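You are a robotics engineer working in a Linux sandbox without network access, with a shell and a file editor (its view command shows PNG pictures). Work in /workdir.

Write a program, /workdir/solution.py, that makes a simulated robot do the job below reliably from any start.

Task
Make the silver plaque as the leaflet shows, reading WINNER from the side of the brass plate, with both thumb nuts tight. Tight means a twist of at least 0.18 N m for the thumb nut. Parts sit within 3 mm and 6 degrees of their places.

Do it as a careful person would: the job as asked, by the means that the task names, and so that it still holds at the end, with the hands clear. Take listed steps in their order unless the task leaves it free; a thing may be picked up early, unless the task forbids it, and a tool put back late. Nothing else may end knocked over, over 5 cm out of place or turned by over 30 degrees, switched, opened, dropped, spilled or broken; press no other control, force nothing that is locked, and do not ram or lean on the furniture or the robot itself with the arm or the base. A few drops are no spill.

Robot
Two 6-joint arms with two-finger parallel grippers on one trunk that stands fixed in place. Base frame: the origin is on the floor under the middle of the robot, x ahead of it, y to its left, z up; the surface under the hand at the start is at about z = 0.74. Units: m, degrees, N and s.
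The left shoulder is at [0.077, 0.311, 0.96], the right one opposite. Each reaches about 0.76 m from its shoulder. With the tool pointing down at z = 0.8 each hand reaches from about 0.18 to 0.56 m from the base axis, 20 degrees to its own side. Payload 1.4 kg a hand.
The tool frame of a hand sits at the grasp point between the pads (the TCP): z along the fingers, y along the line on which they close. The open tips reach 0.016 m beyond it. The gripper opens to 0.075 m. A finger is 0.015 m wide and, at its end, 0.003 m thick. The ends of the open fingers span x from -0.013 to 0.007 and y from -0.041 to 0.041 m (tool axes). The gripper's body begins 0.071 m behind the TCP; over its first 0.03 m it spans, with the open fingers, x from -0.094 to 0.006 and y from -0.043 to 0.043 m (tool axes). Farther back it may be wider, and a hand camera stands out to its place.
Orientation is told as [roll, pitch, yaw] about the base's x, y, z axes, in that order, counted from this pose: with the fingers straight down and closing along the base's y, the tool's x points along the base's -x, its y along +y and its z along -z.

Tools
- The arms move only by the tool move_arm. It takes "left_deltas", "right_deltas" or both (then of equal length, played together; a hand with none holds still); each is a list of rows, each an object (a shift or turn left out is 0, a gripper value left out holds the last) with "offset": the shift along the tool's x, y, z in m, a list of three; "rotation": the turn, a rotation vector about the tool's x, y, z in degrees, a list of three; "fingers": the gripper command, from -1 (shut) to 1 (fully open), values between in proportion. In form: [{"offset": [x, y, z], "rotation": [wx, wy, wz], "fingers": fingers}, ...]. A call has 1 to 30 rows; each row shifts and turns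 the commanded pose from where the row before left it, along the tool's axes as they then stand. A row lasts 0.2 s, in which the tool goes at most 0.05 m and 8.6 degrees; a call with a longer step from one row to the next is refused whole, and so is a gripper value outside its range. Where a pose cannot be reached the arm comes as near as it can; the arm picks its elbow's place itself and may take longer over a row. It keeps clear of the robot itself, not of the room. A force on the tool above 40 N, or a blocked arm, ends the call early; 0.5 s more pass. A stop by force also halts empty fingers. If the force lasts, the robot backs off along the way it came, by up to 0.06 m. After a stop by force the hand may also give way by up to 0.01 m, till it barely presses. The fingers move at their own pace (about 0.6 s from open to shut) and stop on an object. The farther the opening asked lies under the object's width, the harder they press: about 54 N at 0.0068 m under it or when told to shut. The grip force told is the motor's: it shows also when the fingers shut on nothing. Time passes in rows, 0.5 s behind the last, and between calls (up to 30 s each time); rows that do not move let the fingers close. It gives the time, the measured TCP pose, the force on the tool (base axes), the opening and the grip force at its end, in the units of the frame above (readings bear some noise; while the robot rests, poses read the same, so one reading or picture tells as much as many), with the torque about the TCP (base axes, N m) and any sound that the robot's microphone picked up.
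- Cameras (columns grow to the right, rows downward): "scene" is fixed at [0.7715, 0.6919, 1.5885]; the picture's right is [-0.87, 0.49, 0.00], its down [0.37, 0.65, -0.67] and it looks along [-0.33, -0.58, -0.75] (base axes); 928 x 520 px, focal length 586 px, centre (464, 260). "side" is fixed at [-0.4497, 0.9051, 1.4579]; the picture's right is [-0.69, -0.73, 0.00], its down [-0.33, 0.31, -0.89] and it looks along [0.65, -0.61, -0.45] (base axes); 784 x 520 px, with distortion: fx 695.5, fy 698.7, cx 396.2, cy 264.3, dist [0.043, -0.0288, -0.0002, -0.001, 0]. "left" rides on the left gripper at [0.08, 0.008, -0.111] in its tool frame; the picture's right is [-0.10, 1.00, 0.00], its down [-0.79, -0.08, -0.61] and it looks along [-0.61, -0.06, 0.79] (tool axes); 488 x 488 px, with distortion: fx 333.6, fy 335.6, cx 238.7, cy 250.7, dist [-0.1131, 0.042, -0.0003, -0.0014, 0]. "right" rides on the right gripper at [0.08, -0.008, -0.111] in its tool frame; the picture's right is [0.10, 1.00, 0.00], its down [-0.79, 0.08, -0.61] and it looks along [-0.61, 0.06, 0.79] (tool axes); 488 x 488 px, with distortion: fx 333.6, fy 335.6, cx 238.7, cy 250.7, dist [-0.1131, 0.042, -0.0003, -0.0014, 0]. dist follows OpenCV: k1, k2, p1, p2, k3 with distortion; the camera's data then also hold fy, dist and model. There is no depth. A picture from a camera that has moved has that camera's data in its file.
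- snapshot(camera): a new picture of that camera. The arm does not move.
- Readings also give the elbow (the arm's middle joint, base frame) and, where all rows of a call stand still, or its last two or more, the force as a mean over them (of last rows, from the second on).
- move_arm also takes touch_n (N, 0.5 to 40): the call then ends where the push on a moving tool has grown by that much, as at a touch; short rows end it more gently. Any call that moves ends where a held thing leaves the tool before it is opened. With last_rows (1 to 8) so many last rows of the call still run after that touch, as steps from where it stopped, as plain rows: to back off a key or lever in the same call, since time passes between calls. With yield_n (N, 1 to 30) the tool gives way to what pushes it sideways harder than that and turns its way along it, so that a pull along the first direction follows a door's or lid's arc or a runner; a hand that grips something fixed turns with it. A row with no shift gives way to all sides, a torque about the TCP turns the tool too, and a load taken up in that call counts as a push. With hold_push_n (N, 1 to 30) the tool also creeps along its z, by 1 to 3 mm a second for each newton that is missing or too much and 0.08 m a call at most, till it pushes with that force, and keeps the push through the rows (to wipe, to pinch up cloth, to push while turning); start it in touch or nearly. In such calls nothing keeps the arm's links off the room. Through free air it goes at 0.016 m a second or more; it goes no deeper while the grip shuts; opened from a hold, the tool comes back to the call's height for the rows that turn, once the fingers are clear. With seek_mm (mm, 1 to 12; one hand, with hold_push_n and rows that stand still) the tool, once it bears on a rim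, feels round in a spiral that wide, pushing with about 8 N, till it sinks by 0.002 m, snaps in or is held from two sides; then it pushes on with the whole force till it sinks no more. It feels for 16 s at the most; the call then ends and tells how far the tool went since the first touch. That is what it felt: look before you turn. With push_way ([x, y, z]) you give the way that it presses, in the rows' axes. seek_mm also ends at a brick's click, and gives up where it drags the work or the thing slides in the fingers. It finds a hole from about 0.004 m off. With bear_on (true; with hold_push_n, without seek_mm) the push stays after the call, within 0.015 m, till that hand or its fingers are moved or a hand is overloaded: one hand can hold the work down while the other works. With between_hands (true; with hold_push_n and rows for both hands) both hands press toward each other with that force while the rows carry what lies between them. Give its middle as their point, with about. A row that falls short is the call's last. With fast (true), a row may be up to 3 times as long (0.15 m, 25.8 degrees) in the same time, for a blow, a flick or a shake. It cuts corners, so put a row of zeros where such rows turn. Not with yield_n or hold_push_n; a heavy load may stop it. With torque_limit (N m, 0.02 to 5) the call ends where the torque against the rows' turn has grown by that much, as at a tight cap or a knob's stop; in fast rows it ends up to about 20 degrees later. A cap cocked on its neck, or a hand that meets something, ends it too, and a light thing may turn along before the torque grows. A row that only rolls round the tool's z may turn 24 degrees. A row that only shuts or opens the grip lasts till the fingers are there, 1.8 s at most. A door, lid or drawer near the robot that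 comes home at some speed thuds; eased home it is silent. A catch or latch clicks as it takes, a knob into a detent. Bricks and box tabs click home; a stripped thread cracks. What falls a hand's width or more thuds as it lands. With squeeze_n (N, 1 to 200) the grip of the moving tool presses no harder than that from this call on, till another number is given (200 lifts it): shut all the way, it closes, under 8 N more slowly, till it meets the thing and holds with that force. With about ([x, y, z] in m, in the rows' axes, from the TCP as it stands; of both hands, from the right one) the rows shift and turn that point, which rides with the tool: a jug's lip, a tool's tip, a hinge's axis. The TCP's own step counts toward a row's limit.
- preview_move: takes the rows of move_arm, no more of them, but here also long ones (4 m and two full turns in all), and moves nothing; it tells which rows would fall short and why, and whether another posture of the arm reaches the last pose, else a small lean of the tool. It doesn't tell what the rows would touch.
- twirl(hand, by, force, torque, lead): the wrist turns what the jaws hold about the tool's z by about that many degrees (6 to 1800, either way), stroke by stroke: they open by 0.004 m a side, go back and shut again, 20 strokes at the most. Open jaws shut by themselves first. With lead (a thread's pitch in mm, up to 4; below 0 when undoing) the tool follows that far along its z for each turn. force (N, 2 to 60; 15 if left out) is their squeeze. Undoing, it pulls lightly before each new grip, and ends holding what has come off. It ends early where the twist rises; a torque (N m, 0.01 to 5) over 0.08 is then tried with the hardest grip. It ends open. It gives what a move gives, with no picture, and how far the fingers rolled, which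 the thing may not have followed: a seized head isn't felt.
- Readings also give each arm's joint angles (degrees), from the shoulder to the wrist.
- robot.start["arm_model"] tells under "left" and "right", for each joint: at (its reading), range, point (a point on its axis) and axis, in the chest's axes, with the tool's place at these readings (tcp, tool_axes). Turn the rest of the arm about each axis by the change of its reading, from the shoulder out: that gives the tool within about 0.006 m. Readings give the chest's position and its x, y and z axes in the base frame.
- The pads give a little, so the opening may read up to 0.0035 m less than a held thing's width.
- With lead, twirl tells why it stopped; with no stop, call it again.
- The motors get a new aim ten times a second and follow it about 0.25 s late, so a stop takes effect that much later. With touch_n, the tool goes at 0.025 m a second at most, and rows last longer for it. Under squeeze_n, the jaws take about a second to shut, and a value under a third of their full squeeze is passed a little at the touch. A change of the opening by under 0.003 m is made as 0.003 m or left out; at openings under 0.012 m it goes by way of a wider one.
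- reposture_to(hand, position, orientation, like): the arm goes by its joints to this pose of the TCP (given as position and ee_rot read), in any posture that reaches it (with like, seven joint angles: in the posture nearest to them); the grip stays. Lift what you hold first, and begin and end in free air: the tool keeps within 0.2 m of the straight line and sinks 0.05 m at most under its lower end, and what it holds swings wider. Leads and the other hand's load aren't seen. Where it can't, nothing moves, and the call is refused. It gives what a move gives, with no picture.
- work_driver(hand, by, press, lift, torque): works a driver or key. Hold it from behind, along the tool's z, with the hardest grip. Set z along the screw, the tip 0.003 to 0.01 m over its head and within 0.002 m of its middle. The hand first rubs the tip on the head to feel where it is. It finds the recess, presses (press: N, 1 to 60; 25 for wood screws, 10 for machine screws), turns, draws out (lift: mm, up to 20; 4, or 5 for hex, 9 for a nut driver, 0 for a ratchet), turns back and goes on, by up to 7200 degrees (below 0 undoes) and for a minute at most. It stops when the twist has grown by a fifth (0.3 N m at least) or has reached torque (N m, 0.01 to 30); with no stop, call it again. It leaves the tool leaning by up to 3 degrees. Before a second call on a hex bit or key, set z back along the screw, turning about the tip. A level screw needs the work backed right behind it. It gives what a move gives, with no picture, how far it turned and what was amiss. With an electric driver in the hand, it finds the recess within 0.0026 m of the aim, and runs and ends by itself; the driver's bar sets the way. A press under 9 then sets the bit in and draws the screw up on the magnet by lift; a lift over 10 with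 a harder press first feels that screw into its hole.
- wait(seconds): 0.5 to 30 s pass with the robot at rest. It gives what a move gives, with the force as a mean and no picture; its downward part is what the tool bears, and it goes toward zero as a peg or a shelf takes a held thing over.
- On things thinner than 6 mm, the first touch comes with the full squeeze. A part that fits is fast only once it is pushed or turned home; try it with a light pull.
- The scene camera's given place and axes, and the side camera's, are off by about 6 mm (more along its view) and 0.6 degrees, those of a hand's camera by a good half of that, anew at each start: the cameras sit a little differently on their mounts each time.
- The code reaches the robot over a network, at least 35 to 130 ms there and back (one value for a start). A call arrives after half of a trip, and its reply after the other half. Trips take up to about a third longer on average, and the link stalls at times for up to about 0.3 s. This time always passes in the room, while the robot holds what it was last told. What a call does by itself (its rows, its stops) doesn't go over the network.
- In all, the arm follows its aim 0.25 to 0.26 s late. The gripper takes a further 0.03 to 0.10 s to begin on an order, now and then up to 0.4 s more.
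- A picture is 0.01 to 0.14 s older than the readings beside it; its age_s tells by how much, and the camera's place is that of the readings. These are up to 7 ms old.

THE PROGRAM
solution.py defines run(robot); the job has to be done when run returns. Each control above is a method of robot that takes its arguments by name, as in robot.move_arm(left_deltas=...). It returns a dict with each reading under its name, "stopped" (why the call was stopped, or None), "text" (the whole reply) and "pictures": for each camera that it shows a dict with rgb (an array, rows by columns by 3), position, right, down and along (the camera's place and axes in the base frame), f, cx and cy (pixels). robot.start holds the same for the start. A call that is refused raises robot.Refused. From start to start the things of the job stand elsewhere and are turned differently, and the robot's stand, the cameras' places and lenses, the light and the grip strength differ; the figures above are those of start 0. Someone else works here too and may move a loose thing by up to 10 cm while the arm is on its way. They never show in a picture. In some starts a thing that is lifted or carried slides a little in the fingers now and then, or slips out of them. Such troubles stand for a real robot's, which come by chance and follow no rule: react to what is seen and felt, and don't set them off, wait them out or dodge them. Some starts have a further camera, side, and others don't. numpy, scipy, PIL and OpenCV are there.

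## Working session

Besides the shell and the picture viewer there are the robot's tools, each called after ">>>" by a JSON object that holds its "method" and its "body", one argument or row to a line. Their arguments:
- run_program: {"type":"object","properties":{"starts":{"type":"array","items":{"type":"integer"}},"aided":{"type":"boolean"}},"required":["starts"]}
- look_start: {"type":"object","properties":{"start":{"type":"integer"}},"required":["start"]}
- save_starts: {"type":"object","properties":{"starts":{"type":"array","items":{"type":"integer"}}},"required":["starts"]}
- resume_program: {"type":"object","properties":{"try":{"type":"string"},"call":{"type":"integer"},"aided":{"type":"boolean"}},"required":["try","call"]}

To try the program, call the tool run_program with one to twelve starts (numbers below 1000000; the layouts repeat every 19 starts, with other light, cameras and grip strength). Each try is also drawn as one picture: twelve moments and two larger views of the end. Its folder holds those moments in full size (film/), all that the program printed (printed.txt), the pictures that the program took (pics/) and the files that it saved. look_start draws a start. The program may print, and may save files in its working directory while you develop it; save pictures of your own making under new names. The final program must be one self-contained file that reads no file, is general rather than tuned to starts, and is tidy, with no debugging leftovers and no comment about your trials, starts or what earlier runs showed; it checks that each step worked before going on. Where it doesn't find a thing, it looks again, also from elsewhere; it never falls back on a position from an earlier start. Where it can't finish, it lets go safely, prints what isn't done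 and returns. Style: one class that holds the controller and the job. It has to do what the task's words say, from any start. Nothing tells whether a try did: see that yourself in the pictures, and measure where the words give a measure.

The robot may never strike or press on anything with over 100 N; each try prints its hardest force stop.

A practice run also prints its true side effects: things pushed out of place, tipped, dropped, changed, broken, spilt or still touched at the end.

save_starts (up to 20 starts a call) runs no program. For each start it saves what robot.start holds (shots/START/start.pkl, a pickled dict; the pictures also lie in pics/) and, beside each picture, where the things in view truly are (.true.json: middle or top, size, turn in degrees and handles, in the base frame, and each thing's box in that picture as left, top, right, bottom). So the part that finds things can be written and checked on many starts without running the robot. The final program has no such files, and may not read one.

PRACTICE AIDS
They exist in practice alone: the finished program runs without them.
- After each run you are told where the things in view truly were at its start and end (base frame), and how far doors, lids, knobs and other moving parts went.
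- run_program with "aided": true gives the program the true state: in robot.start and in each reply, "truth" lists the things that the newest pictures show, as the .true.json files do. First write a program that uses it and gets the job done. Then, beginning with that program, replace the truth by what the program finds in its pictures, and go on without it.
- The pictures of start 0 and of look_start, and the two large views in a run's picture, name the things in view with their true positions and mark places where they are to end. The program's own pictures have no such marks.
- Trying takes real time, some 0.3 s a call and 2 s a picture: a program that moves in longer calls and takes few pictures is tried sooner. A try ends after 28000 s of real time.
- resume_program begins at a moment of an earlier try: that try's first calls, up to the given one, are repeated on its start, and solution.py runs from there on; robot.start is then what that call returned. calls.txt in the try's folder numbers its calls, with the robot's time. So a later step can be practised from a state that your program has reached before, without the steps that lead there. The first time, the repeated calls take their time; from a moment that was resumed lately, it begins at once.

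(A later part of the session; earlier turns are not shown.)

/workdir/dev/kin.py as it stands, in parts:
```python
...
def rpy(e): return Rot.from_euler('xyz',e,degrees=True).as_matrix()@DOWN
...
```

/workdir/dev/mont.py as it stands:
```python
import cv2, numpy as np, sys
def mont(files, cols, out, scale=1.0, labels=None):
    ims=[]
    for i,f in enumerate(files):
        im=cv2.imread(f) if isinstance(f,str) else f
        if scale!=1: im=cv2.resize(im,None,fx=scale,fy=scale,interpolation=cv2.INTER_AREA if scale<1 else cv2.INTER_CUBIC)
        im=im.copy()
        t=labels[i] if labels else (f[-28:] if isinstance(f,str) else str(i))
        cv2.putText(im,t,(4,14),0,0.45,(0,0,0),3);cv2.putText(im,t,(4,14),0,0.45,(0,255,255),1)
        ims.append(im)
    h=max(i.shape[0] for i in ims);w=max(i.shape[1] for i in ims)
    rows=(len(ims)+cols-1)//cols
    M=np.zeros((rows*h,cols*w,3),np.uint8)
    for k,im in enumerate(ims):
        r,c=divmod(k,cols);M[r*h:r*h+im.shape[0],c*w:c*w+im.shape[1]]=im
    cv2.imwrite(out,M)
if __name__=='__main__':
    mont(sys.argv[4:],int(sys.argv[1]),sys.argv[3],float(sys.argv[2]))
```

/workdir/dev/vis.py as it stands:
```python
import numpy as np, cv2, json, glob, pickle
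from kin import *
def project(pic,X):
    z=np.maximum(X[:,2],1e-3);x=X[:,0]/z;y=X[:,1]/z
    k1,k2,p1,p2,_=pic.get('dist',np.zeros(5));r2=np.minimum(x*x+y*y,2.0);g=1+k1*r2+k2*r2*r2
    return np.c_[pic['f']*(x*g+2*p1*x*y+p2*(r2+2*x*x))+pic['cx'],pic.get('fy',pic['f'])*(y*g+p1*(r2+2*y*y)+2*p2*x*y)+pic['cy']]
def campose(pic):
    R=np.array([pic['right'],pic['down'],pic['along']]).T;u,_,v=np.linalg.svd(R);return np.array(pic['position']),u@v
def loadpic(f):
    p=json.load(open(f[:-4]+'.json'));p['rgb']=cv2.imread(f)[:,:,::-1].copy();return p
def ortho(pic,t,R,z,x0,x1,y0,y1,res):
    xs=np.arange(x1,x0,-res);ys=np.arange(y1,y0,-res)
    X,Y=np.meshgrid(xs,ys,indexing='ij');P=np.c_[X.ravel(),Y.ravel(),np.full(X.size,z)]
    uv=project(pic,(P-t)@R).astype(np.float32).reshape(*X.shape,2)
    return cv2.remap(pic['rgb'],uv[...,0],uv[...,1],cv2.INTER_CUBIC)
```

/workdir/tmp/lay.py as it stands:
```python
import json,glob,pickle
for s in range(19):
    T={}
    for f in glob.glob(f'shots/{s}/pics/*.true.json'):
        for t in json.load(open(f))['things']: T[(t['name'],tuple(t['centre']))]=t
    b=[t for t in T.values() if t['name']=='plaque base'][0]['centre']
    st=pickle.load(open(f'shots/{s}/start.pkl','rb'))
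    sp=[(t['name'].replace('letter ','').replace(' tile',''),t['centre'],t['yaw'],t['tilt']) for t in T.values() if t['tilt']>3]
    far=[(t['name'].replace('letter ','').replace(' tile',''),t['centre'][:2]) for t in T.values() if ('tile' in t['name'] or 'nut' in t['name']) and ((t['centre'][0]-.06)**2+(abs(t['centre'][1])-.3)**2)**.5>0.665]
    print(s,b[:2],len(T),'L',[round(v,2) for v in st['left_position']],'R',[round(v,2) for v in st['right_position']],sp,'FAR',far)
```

View /workdir/tmp/a.png

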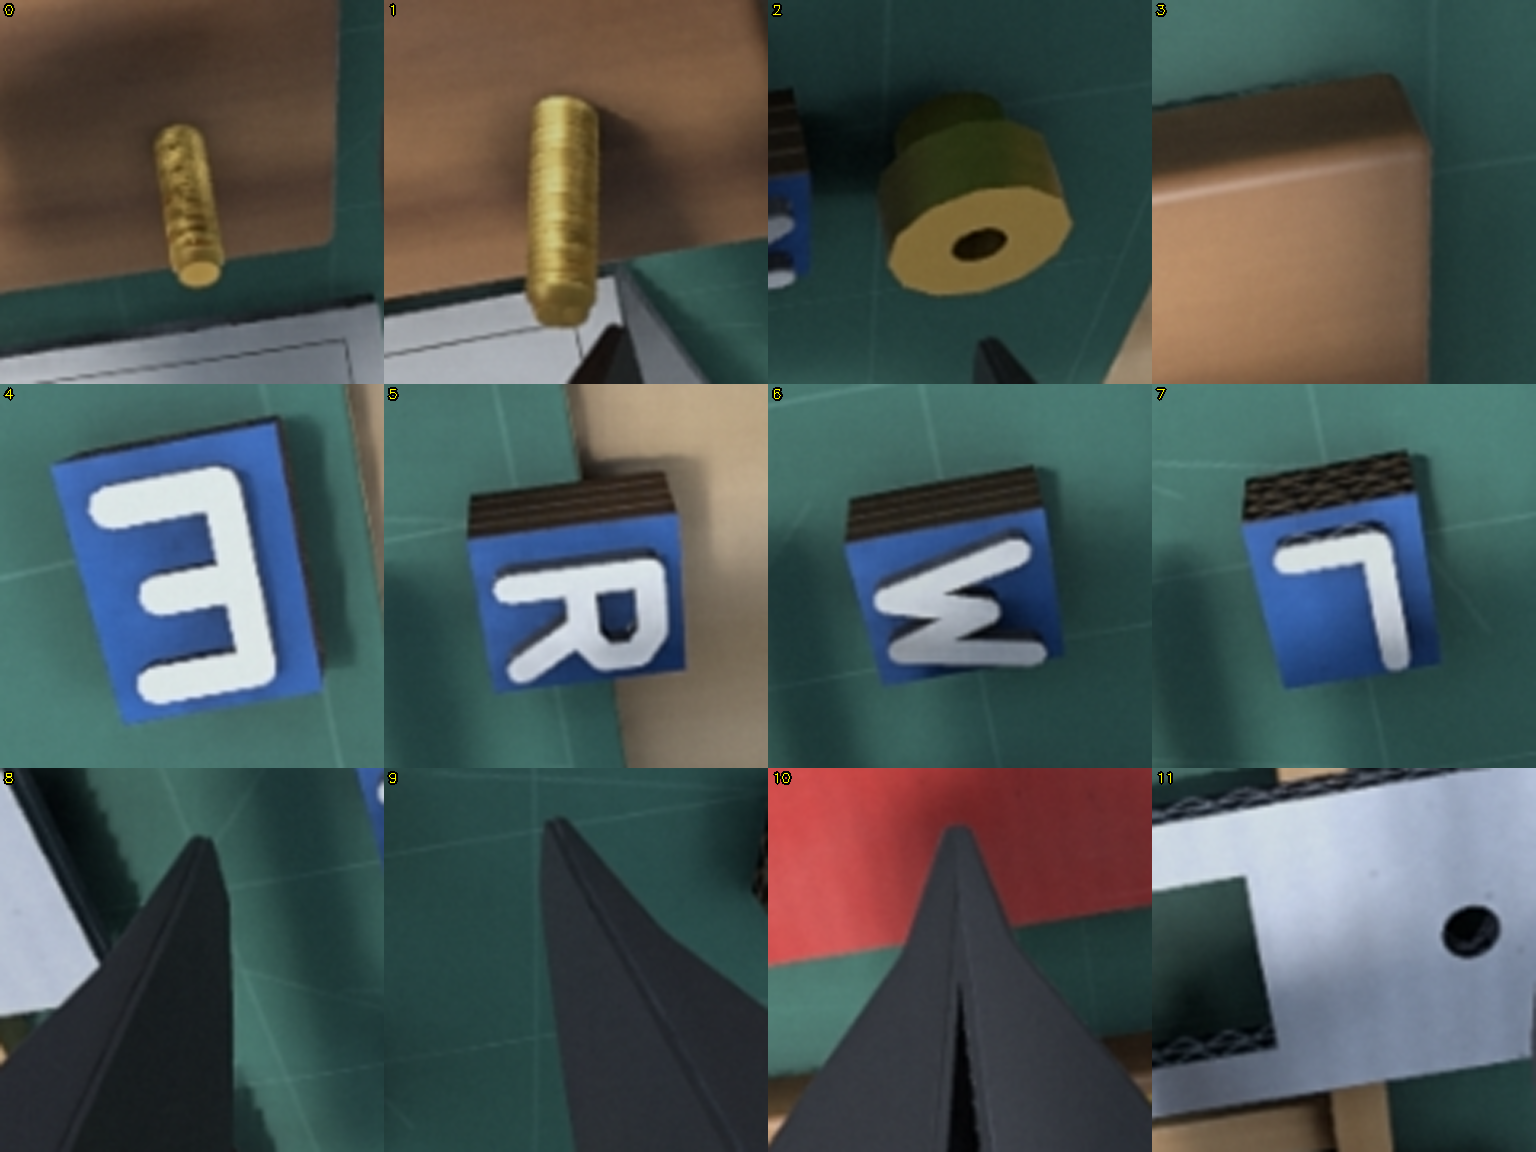

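```bash
cd /workdir; sed -i "s/b=\[t for t in T.values() if t\['name'\]=='plaque base'\]\[0\]\['centre'\]/b=[t for t in T.values() if t['name']=='backing strip'][0]['centre'];b=[round(b[0]+.114,3),b[1]]/" tmp/lay.py; timeout 60 python tmp/lay.py | tail -11; timeout 60 python dev/mont.py 5 0.62 tmp/a.png shots/{0,1,3,4,8,9,10,13,15,17}/pics/000_{left,right}.png
```

```text
2 [0.572, 0.015] 16 L [0.31, 0.12, 0.97] R [0.34, -0.2, 0.97] [] FAR []
3 [0.622, 0.115] 16 L [0.34, 0.2, 0.97] R [0.28, -0.44, 0.97] [] FAR [('star', [0.718, -0.197])]
4 [0.572, 0.165] 16 L [0.32, 0.23, 1.03] R [0.29, -0.42, 0.97] [('thumb nut', [0.397, 0.54, 0.752], 44.0, 65)] FAR []
5 [0.622, 0.015] 16 L [0.28, 0.44, 1.02] R [0.33, -0.21, 0.97] [] FAR []
6 [0.572, -0.035] 16 L [0.27, 0.04, 0.97] R [0.32, -0.23, 0.97] [('r', [0.405, 0.333, 0.756], 129.0, 24)] FAR []
7 [0.622, 0.065] 16 L [0.31, 0.13, 0.97] R [0.3, -0.15, 1.0] [('i', [0.444, -0.307, 0.755], -131.0, 19)] FAR []
8 [0.672, 0.015] 15 L [0.28, 0.44, 0.97] R [0.3, -0.15, 0.97] [('thumb nut', [0.684, 0.39, 0.752], 173.0, 65)] FAR [('star', [0.744, -0.245]), ('e', [0.759, 0.266])]
9 [0.622, 0.015] 14 L [0.28, 0.44, 0.97] R [0.25, -0.48, 1.03] [('star', [0.712, -0.352, 0.757], -17.0, 28)] FAR []
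10 [0.572, 0.165] 16 L [0.35, 0.29, 0.97] R [0.32, -0.09, 0.97] [('thumb nut', [0.399, -0.237, 0.751], 67.0, 180)] FAR []
11 [0.572, 0.015] 16 L [0.32, 0.1, 0.97] R [0.29, -0.17, 1.02] [('r', [0.488, 0.383, 0.756], -170.0, 28)] FAR []
12 [0.622, 0.115] 16 L [0.3, 0.13, 1.01] R [0.27, -0.44, 1.01] [] FAR []Traceback (most recent call last):
  File "/workdir/tmp/lay.py", line 8, in <module>
    sp=[(t['name'].replace('letter ','').replace(' tile',''),t['centre'],t['yaw'],t['tilt']) for t in T.values() if t['tilt']>3]
                                                                                                                    ~^^^^^^^^
KeyError: 'tilt'
```

View /workdir/tmp/a.png

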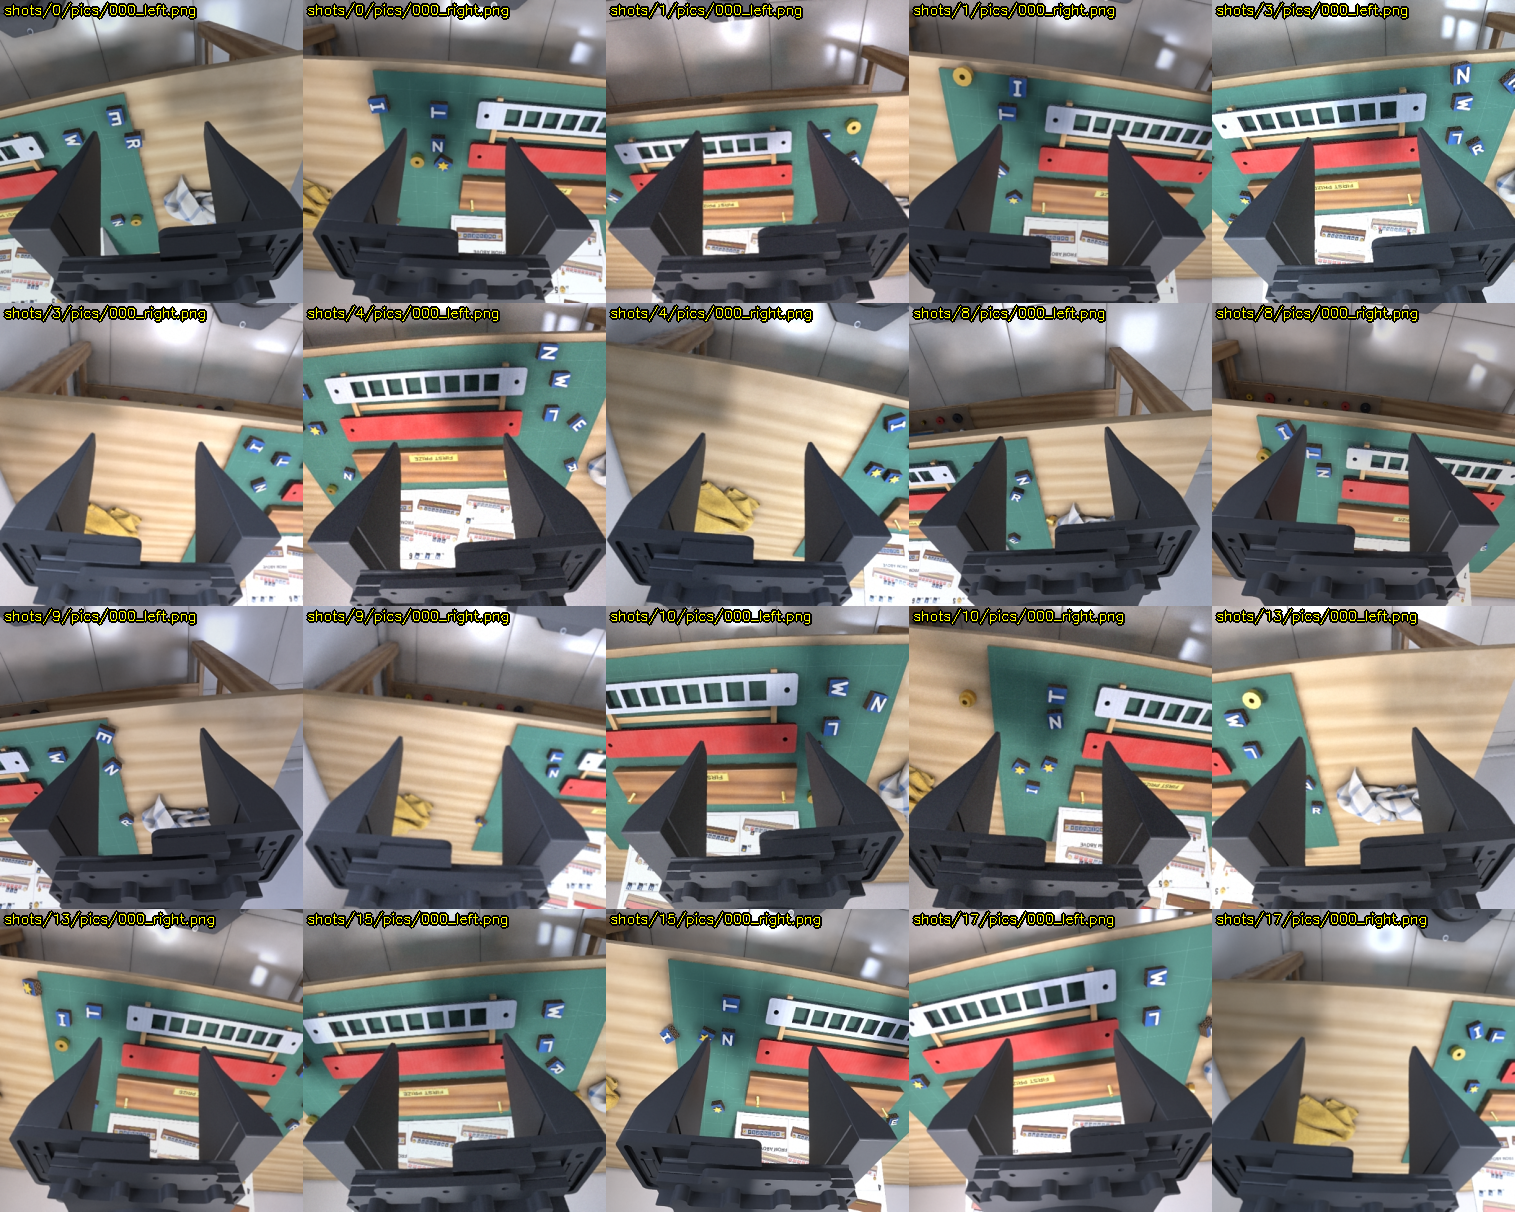

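```bash
cd /workdir; cat > tmp/lay.py <<'E'
import json,glob,pickle
L={}
for s in range(19):
    T={}
    for f in glob.glob(f'shots/{s}/pics/*.true.json'):
        for t in json.load(open(f))['things']: T[(t['name'],tuple(t.get('centre',[0,0,0])))]=t
    b=[t for t in T.values() if t['name']=='backing strip'][0]['centre'];b=[round(b[0]+.114,3),b[1]]
    sp=[(t['name'].replace('letter ','').replace(' tile',''),t['centre'],t['yaw'],t['tilt']) for t in T.values() if t.get('tilt',0)>3]
    far=[(t['name'].replace('letter ','').replace(' tile',''),t['centre'][:2],t['yaw']) for t in T.values() if ('tile' in t['name'] or 'nut' in t['name']) and ((t['centre'][0]-.06)**2+(abs(t['centre'][1])-.3)**2)**.5>0.65]
    L[s]=(b,list(T.values()))
    print(s,b[:2],len(T),sp,'FAR',far,[t for t in T.values() if 'tilt' not in t])
pickle.dump(L,open('tmp/layouts.pkl','wb'))
E
timeout 60 python tmp/lay.py; timeout 20 python -c "
import pickle,numpy as np
st=pickle.load(open('shots/0/start.pkl','rb'))
print(st['arm_model']['left']); print([k for k in st])"
```

```text
0 [0.572, 0.065] 16 [('star', [0.71, -0.304, 0.756], -23.0, 23)] FAR [('star', [0.71, -0.304], -23.0)] []
1 [0.622, -0.035] 16 [] FAR [('n', [0.709, 0.241], 61.0)] []
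2 [0.572, 0.015] 16 [] FAR [] []
3 [0.622, 0.115] 16 [] FAR [('star', [0.718, -0.197], 48.0)] []
4 [0.572, 0.165] 16 [('thumb nut', [0.397, 0.54, 0.752], 44.0, 65)] FAR [] []
5 [0.622, 0.015] 16 [] FAR [] []
6 [0.572, -0.035] 16 [('r', [0.405, 0.333, 0.756], 129.0, 24)] FAR [] []
7 [0.622, 0.065] 16 [('i', [0.444, -0.307, 0.755], -131.0, 19)] FAR [] []
8 [0.672, 0.015] 15 [('thumb nut', [0.684, 0.39, 0.752], 173.0, 65)] FAR [('star', [0.744, -0.245], -58.0), ('e', [0.759, 0.266], 117.0)] []
9 [0.622, 0.015] 14 [('star', [0.712, -0.352, 0.757], -17.0, 28)] FAR [('star', [0.712, -0.352], -17.0)] []
10 [0.572, 0.165] 16 [('thumb nut', [0.399, -0.237, 0.751], 67.0, 180)] FAR [] []
11 [0.572, 0.015] 16 [('r', [0.488, 0.383, 0.756], -170.0, 28)] FAR [] []
12 [0.622, 0.115] 16 [] FAR [] []
13 [0.572, -0.035] 16 [('star', [0.339, -0.407, 0.755], 2.0, 24)] FAR [] [{'name': 'towel', 'centre': [0.634, 0.49, 0.764], 'corners': [[0.519, 0.408, 0.745], [0.614, 0.36, 0.766], [0.712, 0.517, 0.743], [0.589, 0.615, 0.741]], 'top_z': 0.816, 'own_corners': [[0.589, 0.615, 0.741], [0.69, 0.508, 0.741], [0.519, 0.408, 0.745], [0.66, 0.599, 0.767]], 'lies_open': 0.16, 'box': [201, 259, 340, 353]}]
14 [0.622, 0.065] 16 [] FAR [('n', [0.717, -0.194], 121.0), ('thumb nut', [0.728, 0.387], -31.0)] []
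15 [0.572, 0.065] 16 [('i', [0.452, -0.303, 0.756], 38.0, 23)] FAR [] []
16 [0.572, 0.115] 16 [('n', [0.407, 0.482, 0.757], -152.0, 27), ('r', [0.51, 0.489, 0.754], -79.0, 28)] FAR [] []
17 [0.572, 0.115] 16 [('n', [0.428, 0.498, 0.753], -107.0, 90), ('e', [0.482, 0.482, 0.757], 123.0, 28), ('thumb nut', [0.662, 0.487, 0.752], 51.0, 65)] FAR [] []
18 [0.572, -0.035] 15 [] FAR [('e', [0.726, 0.318], -170.0)] [{'name': 'towel', 'centre': [0.634, 0.49, 0.764], 'corners': [[0.519, 0.408, 0.745], [0.614, 0.36, 0.766], [0.712, 0.517, 0.743], [0.589, 0.615, 0.741]], 'top_z': 0.816, 'own_corners': [[0.589, 0.615, 0.741], [0.69, 0.508, 0.741], [0.519, 0.408, 0.745], [0.66, 0.599, 0.767]], 'lies_open': 0.16, 'box': [238, 285, 348, 372]}]
{'at': [-32.31, 5.15, 0.0, 101.13, 73.76, 90.21, -32.0], 'range': [[-148.0, 173.0], [-88.0, 118.0], [0.0, 0.0], [2.0, 175.0], [-88.0, 88.0], [2.0, 178.0], [-118.0, 118.0]], 'point': [[0.06, 0.3, -0.0409], [0.0769, 0.3107, 0.0], [0.0769, 0.3107, 0.0], [0.0969, 0.3233, 0.2629], [0.3099, 0.458, 0.2518], [0.3432, 0.4792, 0.1778], [0.3098, 0.4581, 0.1425]], 'axis': [[0.0, 0.0, -1.0], [-0.5346, 0.8451, 0.0], [0.0, 0.0, 0.0], [-0.5346, 0.8451, 0.0], [-0.5346, 0.8451, 0.0], [0.8451, 0.5346, -0.0006], [0.0025, -0.0028, 1.0]], 'slides': [False, False, False, False, False, False, False], 'tcp': [0.2654, 0.4583, 0.0117], 'tool_axes': [[-1.0, -0.0054, 0.0025], [-0.0054, 1.0, 0.0028], [-0.0025, 0.0028, -1.0]]}
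['stopped', 'text', 'time', 'left_position', 'left_ee_rot', 'left_contact_force', 'left_torque', 'left_gripper_width', 'left_finger_force', 'left_joint angles', 'left_elbow', 'right_position', 'right_ee_rot', 'right_contact_force', 'right_torque', 'right_gripper_width', 'right_finger_force', 'right_joint angles', 'right_elbow', 'chest position', 'chest axes', 'pictures', 'arm_model']
```

```bash
cd /workdir; cat > tmp/t.py <<'E'
import pickle,sys
sys.path.insert(0,'dev')
for r in ('003_start0','004_start10'):
    L=pickle.load(open(f'runs/{r}/log.pkl','rb'))
    print(r,len(L),[k for k in L[2]],[k for k in L[-1]])
    print([ (l.get('n'),l['kw'].get('camera')) for l in L if l['kind']=='snapshot'][:30])
E
timeout 60 python tmp/t.py; cat runs/003_start0/pics/004_left.json; cat runs/003_start0/calls.txt | head -5; timeout 60 python dev/mont.py 5 0.62 tmp/a.png runs/003_start0/pics/{038,041,043,045,047,050,052,054,057,059}_right.png
```

```text
003_start0 55 ['kind', 'n', 'kw', 'r', 'state', 'cmd'] ['kind', 'n', 'kw', 'r', 'state', 'cmd']
[(2, 'left'), (4, 'left'), (6, 'left'), (8, 'left'), (10, 'left'), (12, 'left'), (14, 'left'), (16, 'left'), (18, 'left'), (20, 'left'), (22, 'left'), (24, 'left'), (26, 'left'), (28, 'left'), (30, 'left'), (32, 'left'), (34, 'right'), (36, 'right'), (38, 'right'), (40, 'right'), (42, 'right'), (44, 'right'), (46, 'right'), (48, 'right'), (50, 'right'), (52, 'right'), (53, 'scene'), (54, 'side')]
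004_start10 222 ['kind', 'n', 'kw', 'r', 'state', 'cmd', 'qcmd'] ['kind', 'n', 'kw', 'r', 'state', 'cmd', 'pic', 'cam']
[(5, 'left'), (8, 'left'), (11, 'left'), (14, 'left'), (17, 'left'), (20, 'left'), (23, 'left'), (26, 'left'), (29, 'left'), (32, 'left'), (35, 'left'), (38, 'left'), (41, 'left'), (44, 'left'), (47, 'left'), (50, 'left'), (53, 'left'), (56, 'left'), (59, 'left'), (62, 'left'), (65, 'left'), (68, 'left'), (71, 'left'), (74, 'left'), (77, 'left'), (80, 'left'), (83, 'left'), (86, 'left'), (89, 'left'), (92, 'left')]
{"position": [0.2864, 0.3246, 0.9127], "right": [0.0984, 0.9951, 0.0018], "down": [0.7911, -0.0793, 0.6066], "along": [0.6037, -0.0583, -0.7951], "f": 333.6, "cx": 238.7, "cy": 250.7, "fy": 335.6, "dist": [-0.1131, 0.042, -0.0003, -0.0014, 0], "model": "radial", "age_s": 0.108}1 1.6 s move_arm
2 1.6 s snapshot
3 3.4 s move_arm
4 3.5 s snapshot
5 4.7 s move_arm
```

View /workdir/tmp/a.png

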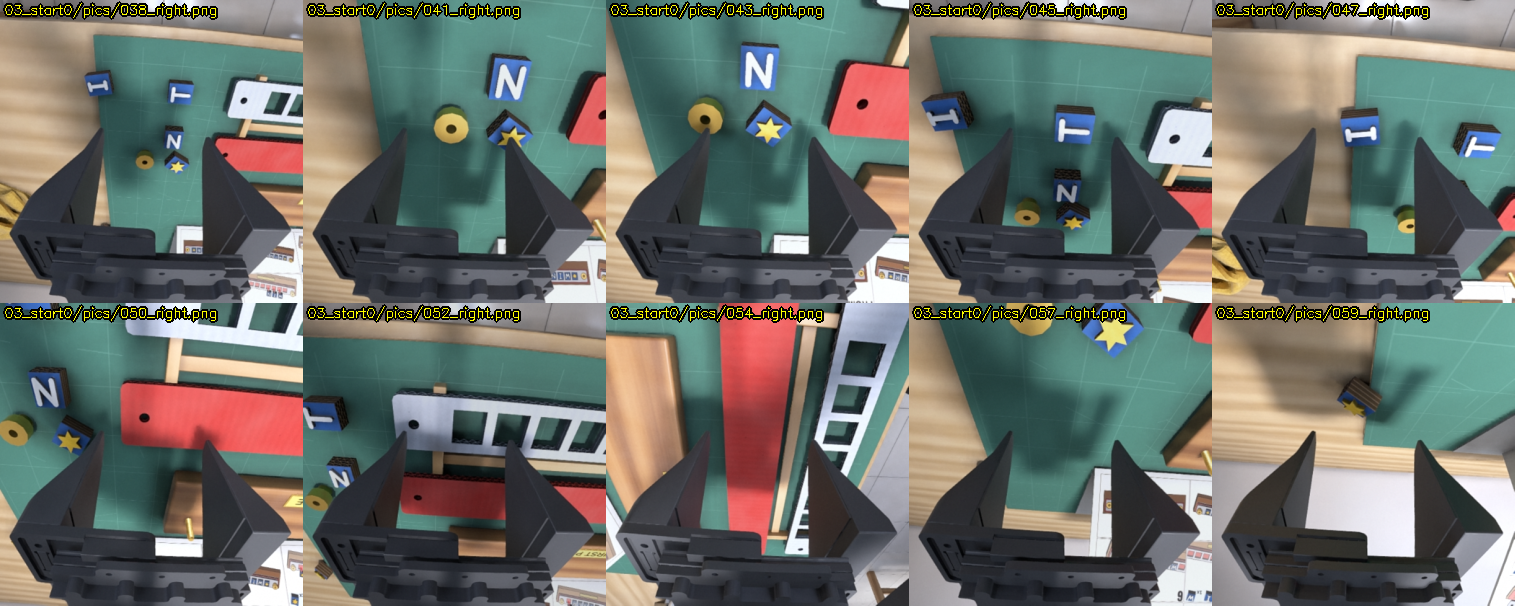

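```bash
cd /workdir; cat > tmp/f.py <<'E'
import sys; sys.path.insert(0,'dev')
from vis import *
from mont import mont
np.set_printoptions(precision=1,suppress=True,linewidth=170)
def ray(p,uv):
    K=np.array([[p['f'],0,p['cx']],[0,p['fy'],p['cy']],[0,0,1]])
    n=cv2.undistortPoints(np.array(uv,float).reshape(-1,1,2),K,np.array(p['dist'],float))[:,0];return np.c_[n,np.ones(len(n))]
out=[];ims=[];S=[]
for s in range(19):
    st=pickle.load(open(f'shots/{s}/start.pkl','rb'))
    for h in ('left','right'):
        p=st['pictures'][h];t,R=campose(p);Rt=rpy(st[h+'_ee_rot']);Rm=Rt.T@R;tm=Rt.T@(t-st[h+'_position'])
        im=cv2.GaussianBlur(p['rgb'],(0,0),.7).astype(int);r,g,b=np.moveaxis(im,2,0)
        m=((im.max(2)<115)&(g<(r+b)/2+7)&(r<b+14)&(b<r+35)).astype(np.uint8);m[:180]=0;m[420:]=1
        m=cv2.morphologyEx(m,cv2.MORPH_OPEN,np.ones((3,3),np.uint8))
        _,lab=cv2.connectedComponents(m);m=(lab==lab[450,240])
        tips=[]
        for sl in (slice(120,200),slice(290,370)):
            ys,xs=np.nonzero(m[:,sl]);y0=ys.min();tips.append([xs[ys<=y0+2].mean()+sl.start,y0-.5])
        d=ray(p,tips)@Rm.T
        w=st[h+'_gripper_width']+0.002
        k=np.linalg.lstsq(np.c_[-d[0],d[1]],[0,w,0],rcond=None);mid=(d[0]*k[0][0]+d[1]*k[0][1])/2+tm
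        out.append(np.r_[s,h=='left',np.ravel(tips),mid*1000,np.sqrt(k[1])*1000]);S.append((p,Rm,tm,mid,m))
out=np.array(out);print(out);ok=out[:,-1]<1.0
for l in (1,0): o=out[ok&(out[:,1]==l)];print(l,len(o),np.median(o[:,6:9],0),o[:,6:9].mean(0),o[:,6:9].std(0))
pickle.dump((out,S),open('tmp/fing.pkl','wb'))
E
timeout 100 python tmp/f.py
```

```text
[[  0.    1.  151.8 212.5 334.4 195.5  11.    2.7  10.6   0.6]
 [  0.    0.  162.7 206.5 335.3 222.5   4.2   4.9  14.7   0.6]
 [  1.    1.  148.5 211.5 329.  195.5  10.7   0.4  11.9   0.2]
 [  1.    0.  144.8 200.5 352.4 194.5  22.1   1.9  -3.1   9. ]
 [  2.    1.  182.  208.5 329.1 200.5  -6.8   7.9  40.4   2.1]
 [  2.    0.  145.2 200.5 329.5 217.5  10.5  -1.3   8.4   0.4]
 [  3.    1.  154.8 222.5 336.  205.5   7.    3.3   8.7   0.7]
 [  3.    0.  148.2 210.5 323.8 224.5   4.   -0.3  11.8   0.3]
 [  4.    1.  147.5 224.5 328.2 210.5   6.4  -0.4   8.6   0.4]
 [  4.    0.  155.  209.5 329.5 224.5   4.2   2.4  13.2   0.1]
 [  5.    1.  138.2 210.5 328.2 194.5  14.5  -1.7   6.    0.3]
 [  5.    0.  160.3 207.5 336.4 221.5   5.3   4.5  12.6   0.4]
 [  6.    1.  147.3 207.5 332.1 186.5  14.8   0.9  10.2   2.1]
 [  6.    0.  143.1 201.5 324.6 216.5   9.4  -2.6  10.4   0.3]
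 [  7.    1.  143.3 226.5 312.9 211.5   1.1  -4.8  16.1   0.2]
 [  7.    0.  158.  202.5 333.7 216.5   7.4   3.3  14.2   0.5]
 [  8.    1.  146.8 215.5 319.7 199.5   6.7  -2.4  16.3   0.5]
 [  8.    0.  146.8 196.5 325.2 209.5   9.8  -1.7  14.    1.1]
 [  9.    1.  150.  211.5 327.2 196.5   8.9   0.5  14.3   0.1]
 [  9.    0.  156.  210.5 330.6 224.5   3.    2.9  12.6   0.4]
 [ 10.    1.  152.8 218.5 326.  202.5   5.2   0.1  15.4   0.6]
 [ 10.    0.  141.4 202.5 321.2 219.5   7.1  -3.5  10.9   0.8]
 [ 11.    1.  158.5 210.5 334.7 194.5   8.7   4.2  15.4   0.4]
 [ 11.    0.  153.7 210.5 324.7 225.5   2.    1.2  15.1   0.2]
 [ 12.    1.  190.1 410.5 340.7 198.5  34.    8.9 -67.5  59.1]
 [ 12.    0.  156.2 198.5 327.5 213.5   5.6   1.5  18.2   0. ]
 [ 13.    1.  140.8 211.5 327.6 196.5  13.3  -1.6   7.7   0.6]
 [ 13.    0.  159.3 207.5 328.8 222.5   1.6   2.6  17.1   0.4]
 [ 14.    1.  142.6 210.5 323.4 196.5  11.   -1.9  11.8   0.7]
 [ 14.    0.  142.8 201.5 330.2 216.5  11.3  -1.5   6.5   0.4]
 [ 15.    1.  144.5 216.5 326.7 200.5   9.9  -0.5   9.6   0.1]
 [ 15.    0.  164.  206.5 336.  221.5   4.1   5.4  15.6   0.1]
 [ 16.    1.  150.7 210.5 327.  194.5   9.4   0.6  15.5   0.4]
 [ 16.    0.  147.7 201.5 325.9 216.5   8.1  -0.3  12.5   0.1]
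 [ 17.    1.  158.  210.5 335.6 194.5   9.5   3.7  14.1   0.6]
 [ 17.    0.  144.3 206.5 326.7 221.5   7.6  -1.4   8.1   0.3]
 [ 18.    1.  155.3 217.5 333.5 202.5   7.5   2.8  12.2   0. ]
 [ 18.    0.  154.2 205.5 327.  220.5   4.6   0.7  15.6   0.1]]
1 16 [ 9.2  0.3 12.1] [ 8.8  0.3 12.1] [3.1 2.4 3.2]
0 17 [ 5.3  1.2 12.6] [ 5.9  1.1 12.8] [2.8 2.6 3.1]
```

```bash
cd /workdir; cat > tmp/f2.py <<'E'
import sys; sys.path.insert(0,'dev')
from vis import *
from mont import mont
out,S=pickle.load(open('tmp/fing.pkl','rb'))
ok=out[:,-1]<0.7
res=0.25;ims=[]
for hand in (1,0):
  for side in (-1,1):
    acc={}
    for o,(p,Rm,tm,mid,m),k in zip(out,S,ok):
        if not k or o[1]!=hand: continue
        mid=tm+(mid-tm)*78/77.1;t=tm+np.array([0.006,0,0.0152])-mid
        A,Z=np.meshgrid(np.arange(-70,20,res),np.arange(25,-75,-res))
        for nm,P in (('in',np.stack([A,0*A+side*37.55,Z],-1)),('out',np.stack([0*A+6,side*(A+60+37.55),Z],-1))):
            uv=project(p,(P.reshape(-1,3)/1000-t)@Rm).astype(np.float32).reshape(*A.shape,2)
            acc.setdefault(nm,[]).append(cv2.remap(p['rgb'],uv[...,0],uv[...,1],cv2.INTER_LINEAR))
    for nm in acc:
        im=np.clip(np.mean(acc[nm],0)[...,::-1]*1.8,0,255).astype(np.uint8).copy()
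        for a in range(-70,20,10): cv2.line(im,(int((a+70)/res),0),(int((a+70)/res),400),(0,255,255) if a==(0 if nm=='in' else -60) else (0,120,120),1)
        for z in range(20,-75,-10): cv2.line(im,(0,int((25-z)/res)),(360,int((25-z)/res)),(0,255,255) if z==0 else (0,120,120),1)
        ims.append(im)
mont(ims,4,'tmp/a.png',1.1)
E
timeout 100 python tmp/f2.py
```

```text
(no output)
```

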